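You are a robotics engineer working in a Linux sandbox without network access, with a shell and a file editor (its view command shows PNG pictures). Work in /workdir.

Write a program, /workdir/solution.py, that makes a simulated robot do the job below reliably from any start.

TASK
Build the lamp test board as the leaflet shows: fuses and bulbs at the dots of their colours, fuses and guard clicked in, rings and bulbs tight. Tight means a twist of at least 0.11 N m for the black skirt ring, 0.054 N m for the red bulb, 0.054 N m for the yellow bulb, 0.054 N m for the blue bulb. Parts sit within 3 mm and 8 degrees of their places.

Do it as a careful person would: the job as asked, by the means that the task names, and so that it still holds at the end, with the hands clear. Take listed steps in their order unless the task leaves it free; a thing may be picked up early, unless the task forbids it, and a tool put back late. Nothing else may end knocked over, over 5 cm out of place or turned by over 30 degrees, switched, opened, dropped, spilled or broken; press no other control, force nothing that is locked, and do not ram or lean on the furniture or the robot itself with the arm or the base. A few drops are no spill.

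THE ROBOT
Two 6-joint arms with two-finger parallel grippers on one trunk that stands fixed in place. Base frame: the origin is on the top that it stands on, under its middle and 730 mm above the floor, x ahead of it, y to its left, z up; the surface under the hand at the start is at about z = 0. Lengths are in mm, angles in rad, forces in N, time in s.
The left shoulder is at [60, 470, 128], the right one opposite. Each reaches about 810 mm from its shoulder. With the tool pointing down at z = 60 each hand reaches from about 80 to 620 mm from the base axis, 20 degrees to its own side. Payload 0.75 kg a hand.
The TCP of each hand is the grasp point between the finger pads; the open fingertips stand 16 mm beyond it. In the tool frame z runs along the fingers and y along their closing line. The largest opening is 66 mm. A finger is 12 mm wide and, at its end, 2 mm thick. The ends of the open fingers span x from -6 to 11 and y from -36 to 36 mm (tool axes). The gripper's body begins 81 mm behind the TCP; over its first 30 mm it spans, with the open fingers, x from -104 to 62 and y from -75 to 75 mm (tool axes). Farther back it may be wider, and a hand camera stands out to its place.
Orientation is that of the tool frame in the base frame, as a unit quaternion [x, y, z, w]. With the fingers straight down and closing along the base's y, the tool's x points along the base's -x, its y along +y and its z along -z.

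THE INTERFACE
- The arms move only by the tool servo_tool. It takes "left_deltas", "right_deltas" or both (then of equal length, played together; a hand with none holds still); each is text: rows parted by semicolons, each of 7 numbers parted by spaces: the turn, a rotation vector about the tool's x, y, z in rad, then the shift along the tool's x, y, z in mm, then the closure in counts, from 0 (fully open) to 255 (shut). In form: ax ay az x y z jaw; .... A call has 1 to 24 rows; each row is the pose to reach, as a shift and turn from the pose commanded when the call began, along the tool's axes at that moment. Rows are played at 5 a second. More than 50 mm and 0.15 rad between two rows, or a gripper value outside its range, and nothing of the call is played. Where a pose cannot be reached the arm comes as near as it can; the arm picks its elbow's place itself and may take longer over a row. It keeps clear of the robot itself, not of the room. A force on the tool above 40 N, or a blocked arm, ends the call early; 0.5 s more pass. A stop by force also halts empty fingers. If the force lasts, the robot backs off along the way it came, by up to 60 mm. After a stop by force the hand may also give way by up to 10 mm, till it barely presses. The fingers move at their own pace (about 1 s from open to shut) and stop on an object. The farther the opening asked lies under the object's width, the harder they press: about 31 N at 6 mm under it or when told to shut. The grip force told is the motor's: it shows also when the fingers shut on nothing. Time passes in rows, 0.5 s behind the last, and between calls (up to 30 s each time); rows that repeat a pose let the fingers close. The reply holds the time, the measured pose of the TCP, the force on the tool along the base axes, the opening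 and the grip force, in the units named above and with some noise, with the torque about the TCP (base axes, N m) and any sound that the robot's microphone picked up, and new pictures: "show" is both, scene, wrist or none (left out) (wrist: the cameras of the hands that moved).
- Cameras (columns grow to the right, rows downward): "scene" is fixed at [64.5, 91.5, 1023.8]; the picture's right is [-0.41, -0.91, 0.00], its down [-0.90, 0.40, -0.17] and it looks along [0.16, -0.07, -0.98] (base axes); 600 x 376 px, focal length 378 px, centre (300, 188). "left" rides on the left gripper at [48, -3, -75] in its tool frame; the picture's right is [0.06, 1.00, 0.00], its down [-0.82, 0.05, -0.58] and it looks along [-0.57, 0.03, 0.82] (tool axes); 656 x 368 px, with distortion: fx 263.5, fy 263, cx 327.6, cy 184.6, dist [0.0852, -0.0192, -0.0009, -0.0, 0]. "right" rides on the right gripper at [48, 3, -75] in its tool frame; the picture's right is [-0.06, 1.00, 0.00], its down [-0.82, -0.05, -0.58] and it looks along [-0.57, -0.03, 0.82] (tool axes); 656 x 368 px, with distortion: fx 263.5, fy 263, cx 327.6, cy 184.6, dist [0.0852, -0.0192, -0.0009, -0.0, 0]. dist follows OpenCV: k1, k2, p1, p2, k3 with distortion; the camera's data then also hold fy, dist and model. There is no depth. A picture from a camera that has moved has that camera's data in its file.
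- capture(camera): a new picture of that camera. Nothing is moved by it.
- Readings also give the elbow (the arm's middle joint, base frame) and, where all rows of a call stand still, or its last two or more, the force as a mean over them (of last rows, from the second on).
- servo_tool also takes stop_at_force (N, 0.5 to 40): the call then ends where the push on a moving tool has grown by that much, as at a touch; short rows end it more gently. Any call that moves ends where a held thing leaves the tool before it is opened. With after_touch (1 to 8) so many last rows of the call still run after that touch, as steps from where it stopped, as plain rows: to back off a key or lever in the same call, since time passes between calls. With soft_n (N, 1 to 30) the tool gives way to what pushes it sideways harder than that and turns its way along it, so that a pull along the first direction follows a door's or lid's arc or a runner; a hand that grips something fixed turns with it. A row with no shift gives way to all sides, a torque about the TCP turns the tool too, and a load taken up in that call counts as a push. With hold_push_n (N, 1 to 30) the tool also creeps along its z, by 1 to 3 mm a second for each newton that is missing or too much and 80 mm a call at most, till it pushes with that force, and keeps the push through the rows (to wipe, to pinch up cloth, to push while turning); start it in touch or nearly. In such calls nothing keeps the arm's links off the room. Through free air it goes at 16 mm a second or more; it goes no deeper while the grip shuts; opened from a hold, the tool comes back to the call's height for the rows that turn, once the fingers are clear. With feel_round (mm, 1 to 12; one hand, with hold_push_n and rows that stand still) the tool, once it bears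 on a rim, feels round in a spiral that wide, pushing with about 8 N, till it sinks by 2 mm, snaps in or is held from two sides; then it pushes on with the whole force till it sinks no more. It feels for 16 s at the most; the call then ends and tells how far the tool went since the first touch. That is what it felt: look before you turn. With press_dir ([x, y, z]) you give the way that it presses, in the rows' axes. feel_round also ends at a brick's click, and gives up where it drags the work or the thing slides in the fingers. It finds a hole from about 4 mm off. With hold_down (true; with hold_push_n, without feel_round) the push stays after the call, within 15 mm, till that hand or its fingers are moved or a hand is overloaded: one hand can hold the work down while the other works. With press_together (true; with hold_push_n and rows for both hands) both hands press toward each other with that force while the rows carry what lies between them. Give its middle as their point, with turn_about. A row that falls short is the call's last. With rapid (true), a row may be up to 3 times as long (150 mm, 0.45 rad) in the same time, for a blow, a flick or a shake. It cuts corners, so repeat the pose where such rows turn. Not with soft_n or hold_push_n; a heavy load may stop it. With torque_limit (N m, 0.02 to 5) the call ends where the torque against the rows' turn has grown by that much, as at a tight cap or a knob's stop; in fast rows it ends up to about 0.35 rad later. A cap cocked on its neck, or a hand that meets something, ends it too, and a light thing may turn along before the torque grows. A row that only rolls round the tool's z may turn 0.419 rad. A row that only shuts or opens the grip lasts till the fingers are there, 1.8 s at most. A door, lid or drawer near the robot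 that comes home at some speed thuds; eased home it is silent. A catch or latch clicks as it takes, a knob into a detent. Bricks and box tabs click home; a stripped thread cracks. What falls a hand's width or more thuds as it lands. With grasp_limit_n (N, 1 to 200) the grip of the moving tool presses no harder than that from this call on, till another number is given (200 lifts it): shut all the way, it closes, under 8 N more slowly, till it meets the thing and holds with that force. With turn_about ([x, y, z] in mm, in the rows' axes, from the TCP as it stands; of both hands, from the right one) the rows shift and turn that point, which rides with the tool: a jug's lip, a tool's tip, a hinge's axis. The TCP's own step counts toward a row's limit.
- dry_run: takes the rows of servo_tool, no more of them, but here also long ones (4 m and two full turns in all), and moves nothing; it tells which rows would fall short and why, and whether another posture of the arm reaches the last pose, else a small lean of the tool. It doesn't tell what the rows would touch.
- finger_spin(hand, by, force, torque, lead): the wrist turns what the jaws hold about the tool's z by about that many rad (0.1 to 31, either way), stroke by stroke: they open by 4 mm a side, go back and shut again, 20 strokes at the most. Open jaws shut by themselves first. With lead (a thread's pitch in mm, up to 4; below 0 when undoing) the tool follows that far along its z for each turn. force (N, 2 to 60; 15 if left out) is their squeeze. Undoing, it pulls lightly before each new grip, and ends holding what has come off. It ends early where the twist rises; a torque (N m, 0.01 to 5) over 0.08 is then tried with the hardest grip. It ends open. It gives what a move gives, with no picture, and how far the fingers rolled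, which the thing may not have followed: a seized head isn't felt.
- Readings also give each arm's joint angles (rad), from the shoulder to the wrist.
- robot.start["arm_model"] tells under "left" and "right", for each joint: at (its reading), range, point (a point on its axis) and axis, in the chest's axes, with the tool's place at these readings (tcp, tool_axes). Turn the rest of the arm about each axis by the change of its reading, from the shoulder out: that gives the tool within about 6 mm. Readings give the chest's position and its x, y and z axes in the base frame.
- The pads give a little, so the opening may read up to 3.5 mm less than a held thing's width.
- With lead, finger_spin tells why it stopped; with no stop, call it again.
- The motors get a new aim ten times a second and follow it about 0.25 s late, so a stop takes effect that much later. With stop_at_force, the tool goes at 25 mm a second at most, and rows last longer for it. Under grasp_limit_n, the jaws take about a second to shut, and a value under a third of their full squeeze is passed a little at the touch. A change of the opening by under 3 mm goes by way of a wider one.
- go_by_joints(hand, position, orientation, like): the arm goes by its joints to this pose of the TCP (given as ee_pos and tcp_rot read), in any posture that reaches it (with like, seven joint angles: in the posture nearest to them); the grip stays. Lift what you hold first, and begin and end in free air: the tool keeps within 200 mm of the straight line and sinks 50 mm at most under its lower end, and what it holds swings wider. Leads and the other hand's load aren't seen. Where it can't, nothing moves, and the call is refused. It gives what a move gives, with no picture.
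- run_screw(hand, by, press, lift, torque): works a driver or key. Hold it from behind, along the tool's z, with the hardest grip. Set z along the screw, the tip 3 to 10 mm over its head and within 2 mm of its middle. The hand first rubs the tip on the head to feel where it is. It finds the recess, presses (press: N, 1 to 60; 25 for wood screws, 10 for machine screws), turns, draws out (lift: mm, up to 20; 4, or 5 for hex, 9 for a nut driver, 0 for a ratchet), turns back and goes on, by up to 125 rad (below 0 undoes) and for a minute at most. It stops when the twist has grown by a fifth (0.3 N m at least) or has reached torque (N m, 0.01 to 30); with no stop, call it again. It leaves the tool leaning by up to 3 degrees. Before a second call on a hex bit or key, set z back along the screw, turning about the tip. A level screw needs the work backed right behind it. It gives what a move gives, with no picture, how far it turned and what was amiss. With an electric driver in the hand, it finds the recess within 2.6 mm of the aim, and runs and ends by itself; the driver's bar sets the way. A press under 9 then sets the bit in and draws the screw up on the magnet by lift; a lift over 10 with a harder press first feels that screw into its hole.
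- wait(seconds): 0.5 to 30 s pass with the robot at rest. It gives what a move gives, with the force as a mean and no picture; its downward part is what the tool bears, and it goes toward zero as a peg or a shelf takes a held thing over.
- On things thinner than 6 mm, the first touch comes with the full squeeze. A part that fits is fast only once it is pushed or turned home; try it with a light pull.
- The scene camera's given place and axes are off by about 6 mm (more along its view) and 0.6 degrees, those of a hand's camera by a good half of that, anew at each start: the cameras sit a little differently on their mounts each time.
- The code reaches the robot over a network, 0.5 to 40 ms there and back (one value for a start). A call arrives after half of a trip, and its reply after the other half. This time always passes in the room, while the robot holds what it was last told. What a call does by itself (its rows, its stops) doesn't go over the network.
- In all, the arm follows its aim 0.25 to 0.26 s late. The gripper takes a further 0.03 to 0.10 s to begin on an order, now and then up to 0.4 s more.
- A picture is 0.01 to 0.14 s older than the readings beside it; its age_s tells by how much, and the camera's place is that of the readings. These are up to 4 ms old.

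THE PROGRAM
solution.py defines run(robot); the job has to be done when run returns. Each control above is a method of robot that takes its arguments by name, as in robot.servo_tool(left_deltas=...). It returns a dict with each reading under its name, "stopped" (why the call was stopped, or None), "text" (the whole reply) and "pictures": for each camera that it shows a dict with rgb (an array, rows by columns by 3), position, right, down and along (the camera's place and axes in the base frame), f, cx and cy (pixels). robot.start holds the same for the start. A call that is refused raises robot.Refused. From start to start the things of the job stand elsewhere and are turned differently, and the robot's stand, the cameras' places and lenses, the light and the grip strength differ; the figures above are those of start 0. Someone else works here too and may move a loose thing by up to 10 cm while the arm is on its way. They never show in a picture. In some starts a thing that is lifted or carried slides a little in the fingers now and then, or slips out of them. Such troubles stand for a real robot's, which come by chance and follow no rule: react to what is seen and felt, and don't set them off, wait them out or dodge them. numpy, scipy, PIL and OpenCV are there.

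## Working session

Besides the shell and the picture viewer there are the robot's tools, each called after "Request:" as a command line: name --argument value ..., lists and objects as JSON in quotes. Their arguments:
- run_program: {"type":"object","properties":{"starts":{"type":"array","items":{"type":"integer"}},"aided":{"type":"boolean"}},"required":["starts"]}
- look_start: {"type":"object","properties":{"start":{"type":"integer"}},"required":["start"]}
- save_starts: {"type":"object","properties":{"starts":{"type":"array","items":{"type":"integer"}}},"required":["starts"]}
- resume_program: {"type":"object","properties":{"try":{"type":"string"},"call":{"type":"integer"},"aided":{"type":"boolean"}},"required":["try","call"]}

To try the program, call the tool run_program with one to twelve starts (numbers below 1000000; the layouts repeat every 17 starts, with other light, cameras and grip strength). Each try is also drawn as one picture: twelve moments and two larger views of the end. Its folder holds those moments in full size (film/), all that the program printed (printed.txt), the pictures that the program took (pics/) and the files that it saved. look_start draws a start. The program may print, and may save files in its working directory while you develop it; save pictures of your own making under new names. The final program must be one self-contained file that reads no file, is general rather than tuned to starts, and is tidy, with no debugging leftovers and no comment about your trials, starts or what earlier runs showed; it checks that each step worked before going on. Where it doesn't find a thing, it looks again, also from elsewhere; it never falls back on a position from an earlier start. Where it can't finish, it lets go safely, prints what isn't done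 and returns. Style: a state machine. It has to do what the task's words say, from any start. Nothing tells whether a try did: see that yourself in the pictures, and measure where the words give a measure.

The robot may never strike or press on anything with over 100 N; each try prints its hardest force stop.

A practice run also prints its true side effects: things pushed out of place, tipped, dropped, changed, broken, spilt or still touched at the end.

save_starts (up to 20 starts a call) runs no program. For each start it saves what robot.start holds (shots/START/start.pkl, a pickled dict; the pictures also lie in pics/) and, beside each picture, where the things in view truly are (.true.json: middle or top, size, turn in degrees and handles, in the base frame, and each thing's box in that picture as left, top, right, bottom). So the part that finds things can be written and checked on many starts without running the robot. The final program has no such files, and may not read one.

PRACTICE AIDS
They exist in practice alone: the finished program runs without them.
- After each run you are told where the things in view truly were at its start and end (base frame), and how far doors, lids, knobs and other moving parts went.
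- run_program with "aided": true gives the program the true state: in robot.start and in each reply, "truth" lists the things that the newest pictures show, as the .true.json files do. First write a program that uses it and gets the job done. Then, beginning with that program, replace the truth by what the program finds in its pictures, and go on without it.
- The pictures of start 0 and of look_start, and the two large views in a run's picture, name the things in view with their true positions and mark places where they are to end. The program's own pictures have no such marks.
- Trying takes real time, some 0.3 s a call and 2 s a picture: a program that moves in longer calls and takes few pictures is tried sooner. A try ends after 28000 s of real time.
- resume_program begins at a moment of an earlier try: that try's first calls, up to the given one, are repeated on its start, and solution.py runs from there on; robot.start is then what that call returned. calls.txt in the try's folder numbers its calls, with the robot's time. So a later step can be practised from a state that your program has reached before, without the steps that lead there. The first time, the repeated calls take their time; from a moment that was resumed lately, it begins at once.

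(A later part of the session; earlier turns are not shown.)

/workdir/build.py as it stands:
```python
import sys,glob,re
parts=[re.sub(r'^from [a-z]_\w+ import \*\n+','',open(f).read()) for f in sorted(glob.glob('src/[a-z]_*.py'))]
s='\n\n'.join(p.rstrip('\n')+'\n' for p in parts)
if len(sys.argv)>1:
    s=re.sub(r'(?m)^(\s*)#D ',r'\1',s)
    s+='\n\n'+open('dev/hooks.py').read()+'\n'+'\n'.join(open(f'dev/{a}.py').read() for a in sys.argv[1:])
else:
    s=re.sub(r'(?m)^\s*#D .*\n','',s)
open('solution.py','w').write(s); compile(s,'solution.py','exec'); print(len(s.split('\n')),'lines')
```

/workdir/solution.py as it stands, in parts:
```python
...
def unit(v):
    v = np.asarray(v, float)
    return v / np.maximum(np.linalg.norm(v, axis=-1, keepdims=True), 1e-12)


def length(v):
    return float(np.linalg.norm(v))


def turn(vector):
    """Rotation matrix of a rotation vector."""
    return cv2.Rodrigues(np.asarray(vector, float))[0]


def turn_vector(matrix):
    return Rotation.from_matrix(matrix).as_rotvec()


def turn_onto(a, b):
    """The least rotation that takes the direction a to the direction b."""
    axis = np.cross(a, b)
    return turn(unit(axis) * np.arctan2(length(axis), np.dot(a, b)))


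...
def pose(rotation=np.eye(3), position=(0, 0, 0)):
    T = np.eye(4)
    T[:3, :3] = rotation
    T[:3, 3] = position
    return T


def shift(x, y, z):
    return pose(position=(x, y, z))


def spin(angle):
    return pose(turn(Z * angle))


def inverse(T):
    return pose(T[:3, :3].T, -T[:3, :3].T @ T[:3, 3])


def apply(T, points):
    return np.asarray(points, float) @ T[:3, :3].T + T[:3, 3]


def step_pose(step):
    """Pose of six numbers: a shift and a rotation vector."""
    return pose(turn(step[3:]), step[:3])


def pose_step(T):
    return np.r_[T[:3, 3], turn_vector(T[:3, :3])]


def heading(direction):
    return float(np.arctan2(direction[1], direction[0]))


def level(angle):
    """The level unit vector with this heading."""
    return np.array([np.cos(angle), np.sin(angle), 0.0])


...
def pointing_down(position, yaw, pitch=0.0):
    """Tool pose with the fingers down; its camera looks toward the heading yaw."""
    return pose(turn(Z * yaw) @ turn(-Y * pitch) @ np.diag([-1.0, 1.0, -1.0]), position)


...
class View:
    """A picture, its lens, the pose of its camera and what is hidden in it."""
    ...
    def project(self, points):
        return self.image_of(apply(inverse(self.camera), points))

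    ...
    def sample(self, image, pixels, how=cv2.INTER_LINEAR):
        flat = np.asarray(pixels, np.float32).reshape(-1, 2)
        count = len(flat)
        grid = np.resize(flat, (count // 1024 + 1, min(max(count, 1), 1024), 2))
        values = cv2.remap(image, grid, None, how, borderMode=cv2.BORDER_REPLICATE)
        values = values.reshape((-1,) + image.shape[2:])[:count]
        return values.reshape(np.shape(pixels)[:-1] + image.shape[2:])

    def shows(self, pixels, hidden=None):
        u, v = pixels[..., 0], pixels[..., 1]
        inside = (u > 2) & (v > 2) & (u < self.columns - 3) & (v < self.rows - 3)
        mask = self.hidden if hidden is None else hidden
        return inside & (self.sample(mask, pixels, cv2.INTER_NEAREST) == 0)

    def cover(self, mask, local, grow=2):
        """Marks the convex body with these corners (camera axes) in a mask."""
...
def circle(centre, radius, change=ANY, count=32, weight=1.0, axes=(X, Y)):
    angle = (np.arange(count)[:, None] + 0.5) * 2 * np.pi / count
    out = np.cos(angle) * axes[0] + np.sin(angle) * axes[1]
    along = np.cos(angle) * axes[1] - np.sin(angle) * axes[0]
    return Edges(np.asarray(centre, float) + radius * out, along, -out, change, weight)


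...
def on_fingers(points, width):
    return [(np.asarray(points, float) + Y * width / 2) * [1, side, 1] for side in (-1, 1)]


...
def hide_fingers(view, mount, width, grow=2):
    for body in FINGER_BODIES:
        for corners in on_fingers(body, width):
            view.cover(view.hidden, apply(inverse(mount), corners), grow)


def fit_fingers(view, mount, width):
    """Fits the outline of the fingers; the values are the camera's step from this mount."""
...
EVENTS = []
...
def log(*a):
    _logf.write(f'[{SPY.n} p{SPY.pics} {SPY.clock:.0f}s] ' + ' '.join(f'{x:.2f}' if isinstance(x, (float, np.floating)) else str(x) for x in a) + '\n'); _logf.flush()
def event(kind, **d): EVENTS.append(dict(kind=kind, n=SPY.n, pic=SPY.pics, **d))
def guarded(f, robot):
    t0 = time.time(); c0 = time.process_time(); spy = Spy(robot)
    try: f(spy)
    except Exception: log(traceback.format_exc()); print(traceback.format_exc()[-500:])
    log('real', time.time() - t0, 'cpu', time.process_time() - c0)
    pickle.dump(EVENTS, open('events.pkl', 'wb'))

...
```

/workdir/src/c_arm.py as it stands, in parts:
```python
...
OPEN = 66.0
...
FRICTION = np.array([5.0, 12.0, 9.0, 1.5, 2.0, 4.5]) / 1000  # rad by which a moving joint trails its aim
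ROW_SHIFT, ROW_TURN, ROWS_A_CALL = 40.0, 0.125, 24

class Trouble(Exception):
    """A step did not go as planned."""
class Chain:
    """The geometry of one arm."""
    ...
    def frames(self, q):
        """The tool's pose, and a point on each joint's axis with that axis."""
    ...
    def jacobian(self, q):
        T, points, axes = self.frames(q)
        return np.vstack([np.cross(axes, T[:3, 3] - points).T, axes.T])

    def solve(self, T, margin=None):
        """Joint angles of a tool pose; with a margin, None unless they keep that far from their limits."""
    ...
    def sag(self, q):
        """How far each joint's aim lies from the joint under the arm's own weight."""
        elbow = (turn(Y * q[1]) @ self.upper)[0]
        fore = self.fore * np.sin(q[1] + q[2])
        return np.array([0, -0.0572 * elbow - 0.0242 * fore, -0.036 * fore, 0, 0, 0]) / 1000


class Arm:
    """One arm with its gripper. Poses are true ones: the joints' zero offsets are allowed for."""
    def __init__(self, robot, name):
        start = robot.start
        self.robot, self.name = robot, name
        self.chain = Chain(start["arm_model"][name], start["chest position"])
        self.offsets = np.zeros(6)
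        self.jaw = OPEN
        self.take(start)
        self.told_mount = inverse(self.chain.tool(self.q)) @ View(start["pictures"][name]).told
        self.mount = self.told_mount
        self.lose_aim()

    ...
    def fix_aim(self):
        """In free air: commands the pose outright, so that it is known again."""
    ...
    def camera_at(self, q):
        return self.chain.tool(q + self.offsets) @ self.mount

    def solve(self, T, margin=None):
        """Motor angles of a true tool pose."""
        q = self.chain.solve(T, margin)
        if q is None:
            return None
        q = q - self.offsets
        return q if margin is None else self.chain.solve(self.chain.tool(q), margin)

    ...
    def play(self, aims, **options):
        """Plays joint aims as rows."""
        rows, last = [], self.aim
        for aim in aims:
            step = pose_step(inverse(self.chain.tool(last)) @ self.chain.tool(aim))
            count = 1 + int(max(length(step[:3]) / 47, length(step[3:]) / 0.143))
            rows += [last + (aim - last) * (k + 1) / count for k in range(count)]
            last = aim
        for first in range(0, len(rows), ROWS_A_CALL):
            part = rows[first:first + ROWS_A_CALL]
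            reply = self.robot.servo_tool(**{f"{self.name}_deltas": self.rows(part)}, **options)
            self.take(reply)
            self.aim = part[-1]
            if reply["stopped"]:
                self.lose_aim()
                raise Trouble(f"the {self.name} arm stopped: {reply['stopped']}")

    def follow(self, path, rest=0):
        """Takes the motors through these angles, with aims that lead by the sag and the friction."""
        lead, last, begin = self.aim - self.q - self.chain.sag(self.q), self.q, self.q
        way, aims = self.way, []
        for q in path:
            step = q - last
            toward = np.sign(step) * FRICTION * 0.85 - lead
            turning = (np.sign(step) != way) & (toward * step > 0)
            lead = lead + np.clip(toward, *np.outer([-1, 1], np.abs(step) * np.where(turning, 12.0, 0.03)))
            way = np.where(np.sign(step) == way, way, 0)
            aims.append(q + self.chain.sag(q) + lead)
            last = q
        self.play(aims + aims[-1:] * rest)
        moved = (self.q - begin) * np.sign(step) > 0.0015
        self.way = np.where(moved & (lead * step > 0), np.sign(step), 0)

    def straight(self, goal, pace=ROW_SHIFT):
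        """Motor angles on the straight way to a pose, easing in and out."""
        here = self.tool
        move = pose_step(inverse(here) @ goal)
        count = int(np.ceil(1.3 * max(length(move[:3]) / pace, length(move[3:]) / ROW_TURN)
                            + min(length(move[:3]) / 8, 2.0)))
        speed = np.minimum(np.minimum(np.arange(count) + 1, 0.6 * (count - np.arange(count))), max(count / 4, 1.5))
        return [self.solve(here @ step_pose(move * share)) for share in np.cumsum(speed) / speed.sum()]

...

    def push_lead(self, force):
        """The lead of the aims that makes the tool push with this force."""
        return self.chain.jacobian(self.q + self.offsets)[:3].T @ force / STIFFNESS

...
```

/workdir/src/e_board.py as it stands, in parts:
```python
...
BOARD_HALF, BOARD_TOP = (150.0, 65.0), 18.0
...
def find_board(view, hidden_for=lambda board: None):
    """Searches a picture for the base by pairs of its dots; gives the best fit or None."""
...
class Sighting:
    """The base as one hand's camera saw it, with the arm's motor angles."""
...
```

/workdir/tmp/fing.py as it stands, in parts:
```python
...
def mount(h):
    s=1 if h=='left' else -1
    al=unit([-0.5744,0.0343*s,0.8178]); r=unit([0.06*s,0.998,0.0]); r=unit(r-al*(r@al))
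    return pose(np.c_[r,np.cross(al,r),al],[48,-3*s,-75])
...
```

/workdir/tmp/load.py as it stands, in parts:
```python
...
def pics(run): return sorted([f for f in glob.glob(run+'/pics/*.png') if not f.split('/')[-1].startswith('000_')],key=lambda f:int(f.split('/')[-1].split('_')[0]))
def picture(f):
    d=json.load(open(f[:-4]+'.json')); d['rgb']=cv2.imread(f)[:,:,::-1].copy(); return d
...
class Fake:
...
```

View /workdir/tmp/a.png

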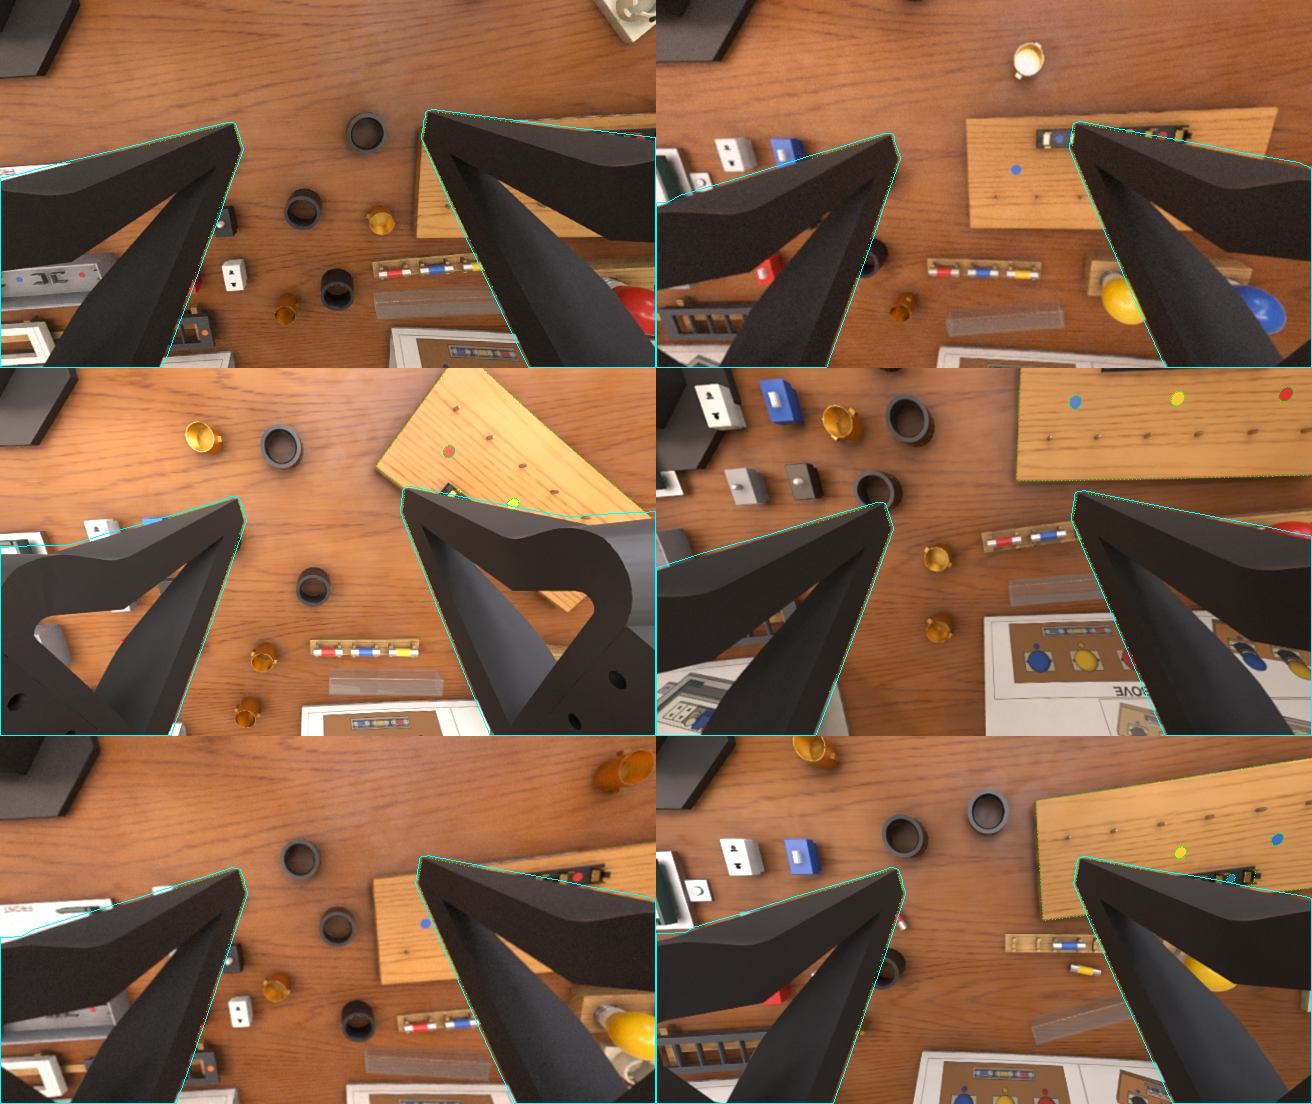

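```bash
cd /workdir && python3 - <<'E'
s=open('src/c_arm.py').read()
a=s.index('    def straight(self'); b=s.index('    def push_lead')
s=s[:a]+'''    def between(self, first, last, share):
        """Motor angles part of the way along a straight line of the tool, which rolls the way its joint allows."""
        a, b = self.chain.tool(first), self.chain.tool(last)
        lean = turn(turn_vector(turn_onto(a[:3, 2], b[:3, 2])) * share)
        q = self.chain.solve(pose(lean @ a[:3, :3], a[:3, 3] + (b[:3, 3] - a[:3, 3]) * share))
        q[5] = first[5] + (last[5] - first[5]) * share
        return q

    def straight(self, first, last, pace=ROW_SHIFT):
        """Motor angles, row by row, on the straight way between two postures, easing in and out."""
        a, b = self.chain.tool(first), self.chain.tool(last)
        distance = length(b[:3, 3] - a[:3, 3])
        poses = [self.chain.tool(self.between(first, last, share)) for share in np.linspace(0, 1, 5)]
        angle = sum(length(pose_step(inverse(p) @ n)[3:]) for p, n in zip(poses, poses[1:]))
        count = max(1, int(np.ceil(max(1.3 * distance / pace, 1.1 * angle / ROW_TURN) + min(distance / 8, 2.0))))
        speed = np.minimum(np.minimum(np.arange(count) + 1, 0.6 * (count - np.arange(count))), np.clip(count / 4, 1.5, 3))
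        return [self.between(first, last, share) for share in np.cumsum(speed) / speed.sum()]

    def move(self, goal, pace=ROW_SHIFT):
        self.follow(self.straight(self.q, self.solve(goal), pace))

    def wrist_trim(self, aside):
        """The turn of the wrist, which has the least friction, that shifts the tool sideways by this much."""
        trim = np.linalg.lstsq(self.chain.jacobian(self.q + self.offsets)[:3, 3:5], aside, rcond=0.2)[0]
        return np.r_[0, 0, 0, trim, trim[0] * -np.cos(self.q[4])]

    def settle(self, goal, within=0.4, kick=KICK):
        """Trims the place of the tool sideways. The aim leaps away first, since tiny steps are not followed."""
        for _ in range(8):
            aside = (goal[:3, 3] - self.tool[:3, 3]) * [1, 1, 0]
            if length(aside) <= within:
                return
            aim = self.aim + 0.8 * self.wrist_trim(aside)
            self.play([aim + kick, aim])

'''+s[b:]
s=s.replace('''    def follow(self, path, rest=0):''','''    def follow(self, path):''').replace("self.play(aims + aims[-1:] * rest)","self.play(aims)")
s=s.replace("ROW_SHIFT, ROW_TURN, ROWS_A_CALL","KICK = np.array([0, 0, 0, 0.012, 0.012, 0.0])\nROW_SHIFT, ROW_TURN, ROWS_A_CALL",1)
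s=s.replace('''                raise Trouble(f"the {self.name} arm stopped: {reply['stopped']}")
''','''                raise Trouble(f"the {self.name} arm stopped: {reply['stopped']}")
        return reply
''')
s=s.replace("ROW_SHIFT, ROW_TURN, ROWS_A_CALL = 40.0, 0.125, 24","ROW_SHIFT, ROW_TURN, ROWS_A_CALL = 40.0, 0.125, 21")
s=s.replace('''        self.offsets = np.zeros(6)
''','''        self.side = np.sign(self.chain.shoulder[1])
        self.offsets = np.zeros(6)
''')
open('src/c_arm.py','w').write(s)
E
cat > src/f_room.py <<'E'
from e_board import *

# ---------------------------------------------------------------- what stands in the way

POLE_RADIUS = 20.0  # of the robot's mast, at the origin
STAND_HALF = 560.0  # a wall may stand right beside the robot, so the elbows stay within its width
CLUTTER_TOP, CLUTTER_SLOPE = 35.0, 2.0  # unknown things: their height at the rim, and its rise inward


def box(half_x, half_y, bottom, top):
    return np.array(list(itertools.product((-half_x, half_x), (-half_y, half_y), (bottom, top))), float)


def lathe(*profile):
    """Corners of a round body from its (radius, height) pairs."""
    return np.vstack([circle(Z * height, radius * 1.01, count=16).points for radius, height in profile])


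def hand_points(width):
    """Points on the outside of the gripper, in the tool's axes."""
    finger = [(x, y, z) for z, xs, ys in ((15.5, (-1, 8.5), (0, 2)), (7, (-4.5, 10), (1, 5.7)), (-2, (-7.5, 12), (2, 9.6)),
                                          (-15, (-12, 15), (3, 15)), (-32, (-18, 18), (5, 23)),
                                          (-55, (-27, 32), (7, 26))) for x in xs for y in ys]
    body = [(x, y, -81) for x in (-35, 0, 35) for y in (-75, -40, 0, 40, 75)]
    brackets = [(x, y, z) for x, z in ((-104, -81), (-70, -81), (65, -62), (80, -85)) for y in (-25, 25)]
    return np.vstack(on_fingers(finger, width) + [body, brackets])


class Solids:
    """Upright prisms round sets of corners."""

    def __init__(self, bodies):
        angles = np.arange(16) * np.pi / 8
        turns = [np.radians(cv2.minAreaRect(body[:, :2].astype(np.float32))[2]) + angles for body in bodies]
        self.normals = np.array([[np.cos(a), np.sin(a)] for a in turns]).reshape(-1, 2, 16)
        self.extents = np.array([(body[:, :2] @ n).max(0) for body, n in zip(bodies, self.normals)]).reshape(-1, 1, 16)
        self.tops = np.array([body[:, 2].max() for body in bodies]).reshape(-1, 1)

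    def clearance(self, points):
        aside = (points[:, :2] @ self.normals - self.extents).max(2)
        return float(np.maximum(aside, points[:, 2] - self.tops).min(initial=100.0))


class Room:
    """A map of the table: where it is bare, and where things stand that are no part of the job."""

    CELL, CORNER, CELLS = 4.0, np.array([-120.0, -720.0]), (200, 360)

    def __init__(self):
        cells = np.stack(np.meshgrid(*map(np.arange, self.CELLS), indexing="ij"), -1)
        self.places = np.dstack([self.CORNER + cells * self.CELL, np.zeros(self.CELLS)])
        self.depth = np.full(self.CELLS, -100.0)
        self.bare = np.zeros(self.CELLS)

    def inset(self, mask):
        return cv2.distanceTransform(mask.astype(np.uint8), cv2.DIST_L2, 5) * self.CELL

    def chart(self, views, known_in):
        """Maps the table from pictures; known_in(view) masks the job's own things."""
        wood, other, seen = np.zeros((3,) + self.CELLS)
        for view in views:
            pixels = view.project(self.places)
            shown = view.shows(pixels) & (unit(view.camera[:3, 3] - self.places)[..., 2] > 0.45)
            open_to_view = shown & view.shows(pixels, known_in(view))
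            wooden = (np.abs(view.hue - 22) < 16) & (view.saturation > 0.27) & (view.value > 60)
            wooden = view.sample(wooden.astype(np.uint8), pixels, cv2.INTER_NEAREST) > 0
            steepness = unit(view.camera[:3, 3] - self.places)[..., 2] ** 6
            wood += steepness * (open_to_view & wooden)
            other += steepness * (open_to_view & ~wooden)
            seen += shown
        free = cv2.morphologyEx(((seen > 0) & (wood >= 0.7 * other)).astype(np.uint8), cv2.MORPH_CLOSE, np.ones((2, 2)))
        _, labels, boxes, _ = cv2.connectedComponentsWithStats(free, connectivity=4)
        free = labels == 1 + boxes[1:, 4].argmax()
        self.depth = self.inset(~free) - self.inset(free)
        self.bare = self.inset(free & (wood >= 2 * other))

    def at(self, layer, points):
        cells = np.clip(np.round((points[..., :2] - self.CORNER) / self.CELL), 0, np.array(self.CELLS) - 1).astype(int)
        return layer[cells[..., 0], cells[..., 1]]

    def clearance(self, points):
        """How far points keep from the unknown things and from the robot's mast."""
        depth, height = self.at(self.depth, points), points[:, 2]
        low = np.maximum(-depth, height - CLUTTER_TOP)
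        leaning = (height - CLUTTER_SLOPE * np.minimum(depth, 150)) / np.hypot(1, CLUTTER_SLOPE)
        return float(min(low.min(), leaning.min(), np.hypot(points[:, 0], points[:, 1]).min() - POLE_RADIUS))


def arm_clearance(arm, q):
    """How far the arm's links keep from the robot's mast and from where a wall may stand."""
    tool, joints, _ = arm.chain.frames(q)
    crook = joints[0] + turn(Z * q[0] * arm.chain.sense) @ turn(Y * q[1]) @ (Z * arm.chain.upper[2])
    links = np.vstack([np.linspace(joints[2], joints[4], 8), np.linspace(joints[4], apply(tool, -81 * Z), 4)])
    return min(np.hypot(links[:, 0], links[:, 1]).min() - POLE_RADIUS - 40, STAND_HALF - abs(crook[1]) - 10)
E
cat > src/h_station.py <<'E'
from f_room import *

# ---------------------------------------------------------------- moving about and looking

PARK = (300, 470, 260)
# For the left hand: x, y, z, yaw and pitch in degrees. The right hand mirrors them.
SURVEY = ((380, 380, 230, 0, -20), (380, 150, 230, 0, -20), (230, 130, 230, 0, -20), (100, 200, 230, -70, -15),
          (200, 330, 230, -20, -20))
SAFE_HEIGHT = 125.0  # of the tool, above every part of the kit


class Station:
    """The two arms and what is known of the table."""

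    def __init__(self, robot):
        self.robot = robot
        self.arms = [Arm(robot, name) for name in ("left", "right")]
        self.room = Room()
        self.board = None
        self.views, self.sightings, self.finger_fits = [], [], {}

    def bodies(self, without=None):
        return [] if self.board is None else [apply(self.board, box(*BOARD_HALF, 0, BOARD_TOP))]

    def clearance(self, arm, q, solids, points=None):
        points = apply(arm.chain.tool(q + arm.offsets), hand_points(arm.width) if points is None else points)
        return min(solids.clearance(points), self.room.clearance(points), arm_clearance(arm, q))

    def park(self, arm):
        goal = pointing_down(np.multiply(PARK, [1, arm.side, 1]), 0.0)
        if length(goal[:3, 3] - arm.tool[:3, 3]) > 60:
            q = arm.solve(goal)
            q[5] = np.clip(arm.q[5], -1.6, 1.6)
            self.travel(arm, arm.chain.tool(q + arm.offsets), alone=False)

    def travel(self, arm, goal, load=None, without=None, alone=True):
        """Takes the tool to a pose by the lowest way that is clear. The load's corners are in the tool's axes."""
        for other in self.arms:
            if alone and other is not arm:
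                self.park(other)
        arm.fix_aim()
        solids, here = Solids(self.bodies(without)), arm.tool
        points = hand_points(max(arm.width, arm.jaw))
        points = points if load is None else np.vstack([points, load])
        ends = [arm.q, arm.solve(goal)]
        enough = min([20.0] + [self.clearance(arm, q, solids, points) - 2 for q in ends])
        middle = (here[:3, 3] + goal[:3, 3]) / 2
        best = (-np.inf, ends)
        for rise, detour in itertools.product((None, 0, 20, 45, 80, 140), (0, 0.5, 1)):
            stops = list(ends)
            if rise is not None:
                height = max(here[2, 3], goal[2, 3]) + rise
                stops[1:1] = [arm.solve(shift(0, 0, height - T[2, 3]) @ T) for T in (here, goal)]
            if detour:
                half = len(stops) // 2
                q = arm.between(stops[half - 1], stops[half], 0.5)
                aside = ([260, 200 * arm.side, 0] - middle) * [detour, detour, 0]
                stops.insert(half, np.r_[arm.chain.solve(shift(*aside) @ arm.chain.tool(q))[:5], q[5]])
            stops = stops[:1] + [b for a, b in zip(stops, stops[1:]) if length(b - a) > 0.004]
            way = [q for a, b in zip(stops, stops[1:]) for q in arm.straight(a, b)] or ends[1:]
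            least = min(self.clearance(arm, q, solids, points) for q in way)
            if least > best[0] + 2:
                best = (least, way)
            if least >= enough:
                break
        #D if best[0] < 8: log('tight way', best[0], enough, goal[:3, 3])
        arm.follow(best[1])

    def look(self, arm):
        reply = arm.play([arm.aim], show="wrist")
        view = View(reply["pictures"][arm.name], arm.q)
        if arm.width > OPEN - 1 and self.board is None:
            fit = fit_fingers(view, arm.told_mount, OPEN)
            if arm.name not in self.finger_fits or fit.support > self.finger_fits[arm.name].support:
                self.finger_fits[arm.name] = fit
                arm.mount = arm.told_mount @ step_pose(fit.values)
        view.camera = arm.camera_at(view.q)
        hide_fingers(view, arm.mount, arm.width)
        #D event('view', arm=arm.name, q=arm.q, truth=SPY.truth, width=arm.width, camera=view.camera, mount=arm.mount, tool=arm.tool, board=self.board)
        return view

    def viewpoint(self, arm, target, distance, roll, pitch=0.0, lowest=SAFE_HEIGHT):
        """A tool pose from which the camera sees the target beside the fingers, leaning outward if it must."""
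        outward = heading(target - arm.chain.shoulder)
        solids = Solids(self.bodies())
        for lean in np.radians([0, 8, -8, 16, -16, 24, 32, -24, 40]):
            T = pose(turn(-level(outward + np.pi / 2) * lean)) @ pointing_down(0 * Z, outward + roll, pitch)
            T[:3, 3] = target - T[:3, :3] @ (arm.mount[:3, 3] + distance * unit([-0.25, 0, 1]))
            T[2, 3] = max(T[2, 3], lowest + 70 * abs(np.sin(lean)))
            q = arm.solve(T, 0.04)
            if q is not None and self.clearance(arm, q, solids, hand_points(OPEN)) > 15:
                return T
        return None

    def survey_from(self, arm, goal):
        self.travel(arm, goal)
        view = self.look(arm)
        self.views.append((arm, view))
        fit = find_board(view)
        if fit is not None:
            self.sightings.append(Sighting(arm, view, fit))

    def survey(self, spots):
        for arm in self.arms:
            for x, y, z, yaw, pitch in spots:
                self.survey_from(arm, pointing_down((x, y * arm.side, z), np.radians(yaw * arm.side), np.radians(pitch)))

    def calibrate(self):
        self.board = calibrate(self.arms, self.sightings, [self.finger_fits[arm.name] for arm in self.arms])
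        for arm, view in self.views:
            view.camera = arm.camera_at(view.q)
        self.room.chart([view for _, view in self.views], self.known_in)

    def known_in(self, view, without=None):
        mask = view.hidden.copy()
        for body in self.bodies(without):
            view.cover(mask, apply(inverse(view.camera), body))
        return mask

    def study_board(self):
        """Looks at the base from many sides with each hand, which tells how the arms truly stand."""
        self.calibrate()
        for arm in self.arms[::-1]:
            middle = apply(self.board, (0, -15, BOARD_TOP))
            nearer = self.board[:3, 0] * np.sign(self.board[:3, 0] @ (arm.chain.shoulder - middle))
            for roll, along, distance, pitch in ((0.0, -30, 190, 0.2), (1.0, 70, 230, -0.25), (2.4, 0, 190, 0.0),
                                                 (1.6, -40, 180, 0.15), (0.0, 50, 260, -0.3), (-1.2, 80, 180, 0.1),
                                                 (-2.3, 20, 240, -0.2), (-1.6, -20, 180, -0.1)):
                goal = self.viewpoint(arm, middle + along * nearer, distance, roll * arm.side, pitch)
                if goal is not None:
                    self.survey_from(arm, goal)
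        self.calibrate()
E
cat > dev/common.py <<'E'
TRUTH={}
def note_truth():
    for e in EVENTS:
        for t in e.get('truth') or []:
            key=next((k for k,u in TRUTH.items() if u['name']==t['name'] and (t['name'].split()[-1] not in('foot','shell','ring') or length(np.subtract(u['centre'],t['centre']))<25)),len(TRUTH))
            TRUTH[key]=t
def tpose(t): return shift(*t['centre'][:2],t['foot_top_z'][0])@spin(np.radians(t['yaw']))
def tbody(t):
    s=t['size']; h=t['foot_top_z'][1]-t['foot_top_z'][0]
    if t['tilt']>30: s=[max(s)]*3
    return apply(tpose(t),box(s[0]/2,s[1]/2,0,h))
def begin(robot):
    event('start',start={k:v for k,v in robot.start.items() if k!='pictures'},truth=robot.truth)
    S=Station(robot)
    S.survey(SURVEY); S.study_board()
    event('calibrated',offsets=[a.offsets for a in S.arms],mounts=[a.mount for a in S.arms],board=S.board,depth=S.room.depth.astype(np.float32))
    note_truth(); log([(t['centre'],t['yaw']) for t in TRUTH.values() if 'base' in t['name']],S.board[:2,3],np.degrees(heading(S.board[:3,0])),len(TRUTH))
    return S
E
cat > dev/t3.py <<'E'
def main(robot):
    S=begin(robot); rng=np.random.default_rng(1)
    base=S.bodies()
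    S.bodies=lambda without=None: base+[tbody(t) for t in TRUTH.values() if 'base' not in t['name']]
    S.room.chart([v for _,v in S.views],S.known_in)
    kicks=[np.array([0,0,0,.012,.012,0]),np.zeros(6),np.array([0,0,0,0,0,.04])]; k=0; seen=set()
    for a in S.arms:
        mine=[t for t in TRUTH.values() if 'base' not in t['name'] and t['centre'][1]*a.side>=0]
        for t in sorted(mine,key=lambda t:t['centre'][0]):
            kind=t['name'].split()[-1]; many=kind not in seen and MANY; seen.add(kind)
            top=np.r_[t['centre'][:2],t['foot_top_z'][1]]; out=heading(top-a.chain.shoulder); sol=Solids(S.bodies())
            plans=[(rng.uniform(-1.6,1.6),0,45)]+([(r,p,h) for r,p,h in ((-1.6,-.45,25),(-.8,.3,25),(0,0,22),(.8,-.3,25),(1.6,.4,28))] if many else [])
            for roll,pitch,h in plans:
                for dr,lean,dh in itertools.product((0,.5,-.5,1,-1,2,-2),(0,.15,.3,-.2),(0,10)):
                    T=pose(turn(-level(out+np.pi/2)*lean))@pointing_down(0*Z,out+roll+dr,pitch); T[:3,3]=top-T[:3,2]*(h+dh)
                    q=a.solve(T,0.04)
                    if q is not None and S.clearance(a,q,sol,hand_points(OPEN))>7: break
                else: log('skip',t['name'],top); continue
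                S.travel(a,shift(0,0,25)@T); a.move(T); e0=T[:3,3]-a.tool[:3,3]; n=robot.n; k+=1
                a.settle(T,0.35,kicks[k%3]); n=robot.n-n; e1=T[:3,3]-a.tool[:3,3]
                S.look(a); EVENTS[-1]['target']=t; log('settle',k%3,n,t['name'],e0,e1,T[:3,3]-a.tool[:3,3],np.degrees(turn_vector(T[:3,:3]@a.tool[:3,:3].T)))
                a.move(shift(0,0,30)@T)
MANY=True
def run(robot): guarded(main,robot)
E
python3 build.py common t3 && cat > tmp/sim.py <<'E'
# a kinematic stand-in robot to catch code errors offline
import sys,pickle; sys.path[:0]=['.','tmp']
import numpy as np,os
os.makedirs('tmp/w',exist_ok=True)
from load import picture,pics,events,Fake
run='/workdir/runs/005_start13'; P=pics(run)[1:]; F=Fake(run); os.chdir('tmp/w'); sys.path.insert(0,'/workdir')
import solution as s
class R:
    Refused=KeyError
    def __init__(r):
        r.start=F.start; r.k=0; r.ch={n:s.Chain(r.start['arm_model'][n],r.start['chest position']) for n in('left','right')}
        r.q={n:np.array(r.start[n+'_joint angles'])[s.JOINTS] for n in r.ch}
    def reply(r,show=None):
        d=dict(r.start,stopped=None,text='',pictures={})
        for n,q in r.q.items():
            q=q-r.ch[n].sag(q);T=r.ch[n].tool(q); d[n+'_joint angles']=np.insert(q,2,0); d[n+'_ee_pos']=T[:3,3]; d[n+'_tcp_rot']=s.Rotation.from_matrix(T[:3,:3]).as_quat()
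        if show: p=picture(P[r.k%len(P)]); r.k+=1; p['rgb']=p['rgb']*(r.k<=10); d['pictures']={'left':p,'right':p}
        return d
    def go_by_joints(r,**k): return r.reply()
    def servo_tool(r,show=None,**k):
        for n in r.q:
            if n+'_deltas' in k:
                v=np.array(k[n+'_deltas'].split(';')[-1].split(),float); r.q[n]=r.ch[n].solve(r.ch[n].tool(r.q[n])@s.step_pose(np.r_[v[3:6],v[:3]]))
        return r.reply(show)
s.run(R()); print(open('log.txt').read()[-1500:])
E
python3 tmp/sim.py
```

```text
1025 lines
o_tool 
[245 p112 0s]   > servo_tool 
[246 p112 0s]   > servo_tool 
[247 p112 0s]   > servo_tool 
[248 p112 0s]   > servo_tool 
[249 p114 0s]   > servo_tool 
[249 p114 0s] settle 1 2 black skirt ring [2.7  1.19 6.58] [0.11 0.05 6.63] [0.11 0.05 6.63] [ 0.95 -0.15 -0.  ]
[250 p114 0s]   > servo_tool 
[251 p114 0s]   > servo_tool 
[252 p114 0s]   > servo_tool 
[253 p114 0s]   > servo_tool 
[254 p114 0s]   > servo_tool 
[255 p116 0s]   > servo_tool 
[255 p116 0s] settle 2 2 blue fuse [1.07 5.89 5.68] [0.04 0.24 5.69] [0.04 0.24 5.69] [-0.75 -0.15 -0.01]
[256 p116 0s]   > servo_tool 
[257 p116 0s]   > servo_tool 
[258 p116 0s]   > servo_tool 
[259 p116 0s]   > servo_tool 
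[260 p116 0s]   > servo_tool 
[261 p118 0s]   > servo_tool 
[261 p118 0s] settle 0 2 red fuse [ 2.9   0.23 10.63] [ 0.12  0.01 10.66] [ 0.12  0.01 10.66] [ 1.06  0.01 -0.43]
[262 p118 0s]   > servo_tool 
[263 p118 0s]   > servo_tool 
[264 p118 0s]   > servo_tool 
[265 p118 0s]   > servo_tool 
[266 p118 0s]   > servo_tool 
[267 p120 0s]   > servo_tool 
[267 p120 0s] settle 1 2 brass lamp shell [2.64 0.42 9.08] [0.11 0.02 9.11] [0.11 0.02 9.11] [ 1.04 -0.18  0.06]
[268 p120 0s]   > servo_tool 
[269 p120 0s]   > servo_tool 
[270 p120 0s]   > servo_tool 
[271 p120 0s]   > servo_tool 
[272 p120 0s]   > servo_tool 
[273 p122 0s]   > servo_tool 
[273 p122 0s] settle 2 2 brass lamp shell [5.8  2.21 5.02] [0.23 0.09 5.02] [0.23 0.09 5.02] [ 0.05  0.86 -0.3 ]
[274 p122 0s]   > servo_tool 
[274 p122 0s] real 5.09 cpu 5.13
```

Request:
run_program --starts '[0,3,4,7,8,13]' --aided true

```text
start 0: the program ran to its end; ended at 146 s after 83 calls; force stops 0; side effects: none; picture: runs/008_start0/film.png
truly, at the start (base frame, mm): wooden lamp base middle [242.0, -43.0, 17.0], turned -84.0 degrees; cream holder foot middle [93.0, 14.0, 12.0], turned 65.0 degrees; brass lamp shell middle [175.0, -272.0, 13.0], turned 11.0 degrees; cream holder foot middle [194.0, 200.0, 12.0], turned 99.0 degrees; brass lamp shell middle [252.0, -369.0, 13.0], turned -98.0 degrees; cream holder foot middle [369.0, 265.0, 12.0], turned 67.0 degrees; brass lamp shell middle [511.0, -286.0, 13.0], turned 2.0 degrees; black skirt ring middle [65.0, -196.0, 14.0], turned 43.0 degrees; red bulb middle [408.0, 33.0, 41.0], turned -106.0 degrees; red fuse middle [367.0, -223.0, 9.0], turned -162.0 degrees; black skirt ring middle [269.0, -254.0, 14.0], turned -113.0 degrees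; yellow bulb middle [391.0, -24.0, 41.0], turned -106.0 degrees; yellow fuse middle [370.0, -116.0, 14.0], turned -88.0 degrees; black skirt ring middle [341.0, -320.0, 14.0], turned 104.0 degrees; blue bulb middle [424.0, 91.0, 41.0], turned -106.0 degrees; blue fuse middle [371.0, -166.0, 14.0], turned -88.0 degrees
truly, at the end (base frame, mm): wooden lamp base middle [242.0, -43.0, 17.0], turned -84.0 degrees; cream holder foot middle [93.0, 14.0, 12.0], turned 65.0 degrees; brass lamp shell middle [175.0, -272.0, 13.0], turned 11.0 degrees; cream holder foot middle [194.0, 200.0, 12.0], turned 99.0 degrees; brass lamp shell middle [252.0, -369.0, 13.0], turned -98.0 degrees; cream holder foot middle [369.0, 265.0, 12.0], turned 67.0 degrees; brass lamp shell middle [511.0, -286.0, 13.0], turned 2.0 degrees; black skirt ring middle [65.0, -196.0, 14.0], turned 43.0 degrees; red bulb middle [408.0, 33.0, 41.0], turned -106.0 degrees; red fuse middle [367.0, -223.0, 9.0], turned -162.0 degrees; black skirt ring middle [269.0, -254.0, 14.0], turned -113.0 degrees; yellow bulb middle [391.0, -24.0, 41.0], turned -106.0 degrees; yellow fuse middle [370.0, -116.0, 14.0], turned -88.0 degrees; black skirt ring middle [341.0, -320.0, 14.0], turned 104.0 degrees; blue bulb middle [424.0, 91.0, 41.0], turned -106.0 degrees; blue fuse middle [371.0, -166.0, 14.0], turned -88.0 degrees
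n=robot.n; k+=1
    ~~~~~~~~^^^^^^^^^^^^^^^^^^^
  File "solution.py", line 884, in travel
    arm.follow(best[1])
    ~~~~~~~~~~^^^^^^^^^
  File "solution.py", line 534, in follow
    self.play(aims)
    ~~~~~~~~~^^^^^^
  File "solution.py", line 519, in play
    raise Trouble(f"the {self.name} arm stopped: {reply['stopped']}")
<run_path>.Trouble: the left arm stopped: stopped in row 21 (left hand): the arm was blocked (upper arm on something outside); the commanded pose is now the measured one

start 3: the program ran to its end; ended at 246 s after 159 calls; force stops 0; side effects: none; picture: runs/008_start3/film.png
truly, at the start (base frame, mm): wooden lamp base middle [292.0, 89.0, 17.0], turned -93.0 degrees; brass lamp shell middle [161.0, 16.0, 13.0], turned 13.0 degrees; cream holder foot middle [157.0, 222.0, 12.0], turned 171.0 degrees; brass lamp shell middle [163.0, -73.0, 13.0], turned -178.0 degrees; cream holder foot middle [428.0, 374.0, 12.0], turned -62.0 degrees; brass lamp shell middle [350.0, -196.0, 13.0], turned 49.0 degrees; black skirt ring middle [265.0, -132.0, 14.0], turned 14.0 degrees; red bulb middle [461.0, 194.0, 41.0], turned -80.0 degrees; red fuse middle [424.0, -63.0, 14.0], turned -82.0 degrees; black skirt ring middle [345.0, -131.0, 14.0], turned -89.0 degrees; yellow bulb middle [472.0, 135.0, 41.0], turned -80.0 degrees; yellow fuse middle [410.0, 36.0, 14.0], turned -82.0 degrees; black skirt ring middle [416.0, -140.0, 14.0], turned -83.0 degrees; blue bulb middle [451.0, 253.0, 41.0], turned -80.0 degrees; blue fuse middle [417.0, -13.0, 14.0], turned -82.0 degrees; clear fuse guard middle [486.0, -43.0, 11.0], turned -90.0 degrees
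truly, at the end (base frame, mm): wooden lamp base middle [292.0, 89.0, 17.0], turned -93.0 degrees; cream holder foot middle [231.0, 358.0, 12.0], turned 122.0 degrees; brass lamp shell middle [161.0, 16.0, 13.0], turned 13.0 degrees; cream holder foot middle [157.0, 222.0, 12.0], turned 171.0 degrees; brass lamp shell middle [163.0, -73.0, 13.0], turned -178.0 degrees; cream holder foot middle [428.0, 374.0, 12.0], turned -62.0 degrees; brass lamp shell middle [350.0, -196.0, 13.0], turned 49.0 degrees; black skirt ring middle [265.0, -132.0, 14.0], turned 14.0 degrees; red bulb middle [461.0, 194.0, 41.0], turned -80.0 degrees; red fuse middle [424.0, -63.0, 14.0], turned -82.0 degrees; black skirt ring middle [345.0, -131.0, 14.0], turned -89.0 degrees; yellow bulb middle [472.0, 135.0, 41.0], turned -80.0 degrees; yellow fuse middle [410.0, 36.0, 14.0], turned -82.0 degrees; black skirt ring middle [416.0, -140.0, 14.0], turned -83.0 degrees; blue bulb middle [451.0, 253.0, 41.0], turned -80.0 degrees; blue fuse middle [417.0, -13.0, 14.0], turned -82.0 degrees

  File "solution.py", line 514, in play
    reply = self.robot.servo_tool(**{f"{self.name}_deltas": self.rows(part)}, **options)
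  File "solution.py", line 963, in call
    try: r = getattr(s._r, name)(**kw)
             ~~~~~~~~~~~~~~~~~~~^^^^^^
           ~~~~~~~~~~~~^^
Refused: row 1 steps farther than a row can; nothing moved

start 4: the program ran to its end; ended at 660 s after 491 calls; force stops 0; side effects: none; picture: runs/008_start4/film.png
truly, at the start (base frame, mm): wooden lamp base middle [305.0, 70.0, 17.0], turned -90.0 degrees; brass lamp shell middle [134.0, 5.0, 13.0], turned -162.0 degrees; cream holder foot middle [500.0, 115.0, 12.0], turned -88.0 degrees; brass lamp shell middle [188.0, -173.0, 13.0], turned 120.0 degrees; cream holder foot middle [353.0, 267.0, 12.0], turned -76.0 degrees; brass lamp shell middle [189.0, -24.0, 13.0], turned 165.0 degrees; black skirt ring middle [63.0, -92.0, 14.0], turned -94.0 degrees; red bulb middle [436.0, 167.0, 41.0], turned -92.0 degrees; red fuse middle [402.0, -59.0, 14.0], turned -92.0 degrees; black skirt ring middle [330.0, -156.0, 14.0], turned 6.0 degrees; yellow bulb middle [434.0, 107.0, 41.0], turned -92.0 degrees; yellow fuse middle [404.0, 41.0, 14.0], turned -92.0 degrees; black skirt ring middle [413.0, -172.0, 14.0], turned -100.0 degrees; blue bulb middle [438.0, 227.0, 41.0], turned -92.0 degrees; blue fuse middle [403.0, -9.0, 14.0], turned -92.0 degrees; clear fuse guard middle [490.0, -66.0, 11.0], turned -80.0 degrees
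truly, at the end (base frame, mm): wooden lamp base middle [305.0, 70.0, 17.0], turned -90.0 degrees; cream holder foot middle [482.0, 329.0, 12.0], turned -69.0 degrees; brass lamp shell middle [134.0, 5.0, 13.0], turned -162.0 degrees; cream holder foot middle [500.0, 115.0, 12.0], turned -88.0 degrees; brass lamp shell middle [188.0, -173.0, 13.0], turned 120.0 degrees; cream holder foot middle [353.0, 267.0, 12.0], turned -76.0 degrees; brass lamp shell middle [189.0, -24.0, 13.0], turned 165.0 degrees; black skirt ring middle [63.0, -92.0, 14.0], turned -94.0 degrees; red bulb middle [436.0, 167.0, 41.0], turned -92.0 degrees; red fuse middle [402.0, -59.0, 14.0], turned -92.0 degrees; black skirt ring middle [330.0, -156.0, 14.0], turned 6.0 degrees; yellow bulb middle [434.0, 107.0, 41.0], turned -92.0 degrees; yellow fuse middle [404.0, 41.0, 14.0], turned -92.0 degrees; black skirt ring middle [413.0, -172.0, 14.0], turned -100.0 degrees; blue bulb middle [438.0, 227.0, 41.0], turned -92.0 degrees; blue fuse middle [403.0, -9.0, 14.0], turned -92.0 degrees

start 7: the program ran to its end; ended at 585 s after 421 calls; force stops 0; side effects: none; picture: runs/008_start7/film.png
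truly, at the start (base frame, mm): wooden lamp base middle [103.0, 227.0, 17.0], turned -70.0 degrees; cream holder foot middle [208.0, -17.0, 12.0], turned 120.0 degrees; brass lamp shell middle [218.0, -240.0, 13.0], turned 133.0 degrees; cream holder foot middle [299.0, 301.0, 12.0], turned -177.0 degrees; brass lamp shell middle [214.0, -126.0, 13.0], turned -40.0 degrees; cream holder foot middle [403.0, 296.0, 12.0], turned 143.0 degrees; brass lamp shell middle [413.0, -318.0, 13.0], turned 158.0 degrees; black skirt ring middle [305.0, -305.0, 14.0], turned -14.0 degrees; red bulb middle [360.0, 87.0, 41.0], turned -71.0 degrees; red fuse middle [278.0, -162.0, 14.0], turned -120.0 degrees; black skirt ring middle [340.0, -232.0, 14.0], turned -102.0 degrees; yellow bulb middle [380.0, 31.0, 41.0], turned -71.0 degrees; yellow fuse middle [340.0, -55.0, 12.0], turned 70.0 degrees; black skirt ring middle [487.0, -281.0, 14.0], turned -2.0 degrees; blue bulb middle [337.0, 208.0, 20.0], turned 12.0 degrees; blue fuse middle [304.0, -119.0, 14.0], turned -120.0 degrees
truly, at the end (base frame, mm): wooden lamp base middle [103.0, 227.0, 17.0], turned -70.0 degrees; cream holder foot middle [273.0, -43.0, 12.0], turned 123.0 degrees; brass lamp shell middle [218.0, -240.0, 13.0], turned 133.0 degrees; cream holder foot middle [299.0, 301.0, 12.0], turned -177.0 degrees; brass lamp shell middle [214.0, -126.0, 13.0], turned -40.0 degrees; cream holder foot middle [403.0, 296.0, 12.0], turned 143.0 degrees; brass lamp shell middle [413.0, -318.0, 13.0], turned 158.0 degrees; black skirt ring middle [305.0, -305.0, 14.0], turned -14.0 degrees; red bulb middle [360.0, 87.0, 41.0], turned -71.0 degrees; red fuse middle [278.0, -162.0, 14.0], turned -120.0 degrees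; black skirt ring middle [340.0, -232.0, 14.0], turned -102.0 degrees; yellow bulb middle [380.0, 31.0, 41.0], turned -71.0 degrees; yellow fuse middle [340.0, -55.0, 12.0], turned 70.0 degrees; black skirt ring middle [487.0, -281.0, 14.0], turned -2.0 degrees; blue bulb middle [337.0, 208.0, 20.0], turned 12.0 degrees; blue fuse middle [304.0, -119.0, 14.0], turned -120.0 degrees

start 8: the program ran to its end; ended at 494 s after 347 calls; force stops 0; side effects: none; picture: runs/008_start8/film.png
truly, at the start (base frame, mm): wooden lamp base middle [257.0, -131.0, 17.0], turned -90.0 degrees; cream holder foot middle [117.0, -56.0, 12.0], turned 5.0 degrees; brass lamp shell middle [363.0, -284.0, 13.0], turned -143.0 degrees; cream holder foot middle [197.0, 184.0, 12.0], turned 166.0 degrees; brass lamp shell middle [80.0, -299.0, 13.0], turned -166.0 degrees; cream holder foot middle [398.0, 146.0, 12.0], turned 128.0 degrees; brass lamp shell middle [147.0, -159.0, 13.0], turned -18.0 degrees; black skirt ring middle [63.0, -174.0, 14.0], turned -41.0 degrees; red bulb middle [302.0, 124.0, 41.0], turned -83.0 degrees; red fuse middle [368.0, -184.0, 14.0], turned -100.0 degrees; black skirt ring middle [282.0, -333.0, 14.0], turned -40.0 degrees; yellow bulb middle [310.0, 65.0, 41.0], turned -83.0 degrees; yellow fuse middle [385.0, -85.0, 14.0], turned -100.0 degrees; black skirt ring middle [359.0, -357.0, 14.0], turned 174.0 degrees; blue bulb middle [294.0, 184.0, 41.0], turned -83.0 degrees; blue fuse middle [376.0, -135.0, 14.0], turned -100.0 degrees
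truly, at the end (base frame, mm): wooden lamp base middle [257.0, -131.0, 17.0], turned -90.0 degrees; cream holder foot middle [117.0, -56.0, 12.0], turned 5.0 degrees; cream holder foot middle [197.0, 184.0, 12.0], turned 166.0 degrees; brass lamp shell middle [80.0, -299.0, 13.0], turned -166.0 degrees; cream holder foot middle [398.0, 146.0, 12.0], turned 128.0 degrees; brass lamp shell middle [147.0, -159.0, 13.0], turned -18.0 degrees; black skirt ring middle [63.0, -174.0, 14.0], turned -41.0 degrees; red bulb middle [302.0, 124.0, 41.0], turned -83.0 degrees; red fuse middle [368.0, -184.0, 14.0], turned -100.0 degrees; black skirt ring middle [282.0, -333.0, 14.0], turned -40.0 degrees; yellow bulb middle [310.0, 65.0, 41.0], turned -83.0 degrees; yellow fuse middle [385.0, -85.0, 14.0], turned -100.0 degrees; blue bulb middle [294.0, 184.0, 41.0], turned -83.0 degrees; blue fuse middle [376.0, -135.0, 14.0], turned -100.0 degrees; clear fuse guard middle [438.0, -191.0, 11.0], turned -89.0 degrees; fuse rest middle [376.0, -135.0, 7.0], turned -100.0 degrees

start 13: the program ran to its end; ended at 538 s after 387 calls; force stops 0; side effects: none; picture: runs/008_start13/film.png
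truly, at the start (base frame, mm): wooden lamp base middle [157.0, 62.0, 17.0], turned -96.0 degrees; cream holder foot middle [-2.0, 247.0, 12.0], turned 55.0 degrees; brass lamp shell middle [371.0, -202.0, 13.0], turned -44.0 degrees; cream holder foot middle [346.0, 334.0, 12.0], turned 82.0 degrees; brass lamp shell middle [133.0, -265.0, 13.0], turned -138.0 degrees; cream holder foot middle [204.0, 322.0, 12.0], turned -140.0 degrees; brass lamp shell middle [282.0, -191.0, 13.0], turned 140.0 degrees; black skirt ring middle [65.0, -211.0, 14.0], turned 95.0 degrees; red bulb middle [295.0, 145.0, 41.0], turned -91.0 degrees; red fuse middle [271.0, -113.0, 14.0], turned -88.0 degrees; black skirt ring middle [137.0, -197.0, 14.0], turned 75.0 degrees; yellow bulb middle [294.0, 85.0, 41.0], turned -91.0 degrees; yellow fuse middle [289.0, 15.0, 5.0], turned -101.0 degrees; black skirt ring middle [202.0, -245.0, 14.0], turned -88.0 degrees; blue bulb middle [300.0, 249.0, 37.0], turned 81.0 degrees; blue fuse middle [270.0, -63.0, 14.0], turned -88.0 degrees
truly, at the end (base frame, mm): wooden lamp base middle [157.0, 62.0, 17.0], turned -96.0 degrees; cream holder foot middle [-2.0, 247.0, 12.0], turned 55.0 degrees; brass lamp shell middle [371.0, -202.0, 13.0], turned -44.0 degrees; cream holder foot middle [346.0, 334.0, 12.0], turned 82.0 degrees; brass lamp shell middle [133.0, -265.0, 13.0], turned -138.0 degrees; cream holder foot middle [204.0, 322.0, 12.0], turned -140.0 degrees; brass lamp shell middle [282.0, -191.0, 13.0], turned 140.0 degrees; black skirt ring middle [65.0, -211.0, 14.0], turned 95.0 degrees; red bulb middle [295.0, 145.0, 41.0], turned -91.0 degrees; red fuse middle [271.0, -113.0, 14.0], turned -88.0 degrees; black skirt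 ring middle [137.0, -197.0, 14.0], turned 75.0 degrees; yellow bulb middle [294.0, 85.0, 41.0], turned -91.0 degrees; yellow fuse middle [289.0, 15.0, 5.0], turned -101.0 degrees; black skirt ring middle [202.0, -245.0, 14.0], turned -88.0 degrees; blue bulb middle [300.0, 249.0, 37.0], turned 81.0 degrees; blue fuse middle [270.0, -63.0, 14.0], turned -88.0 degrees
```

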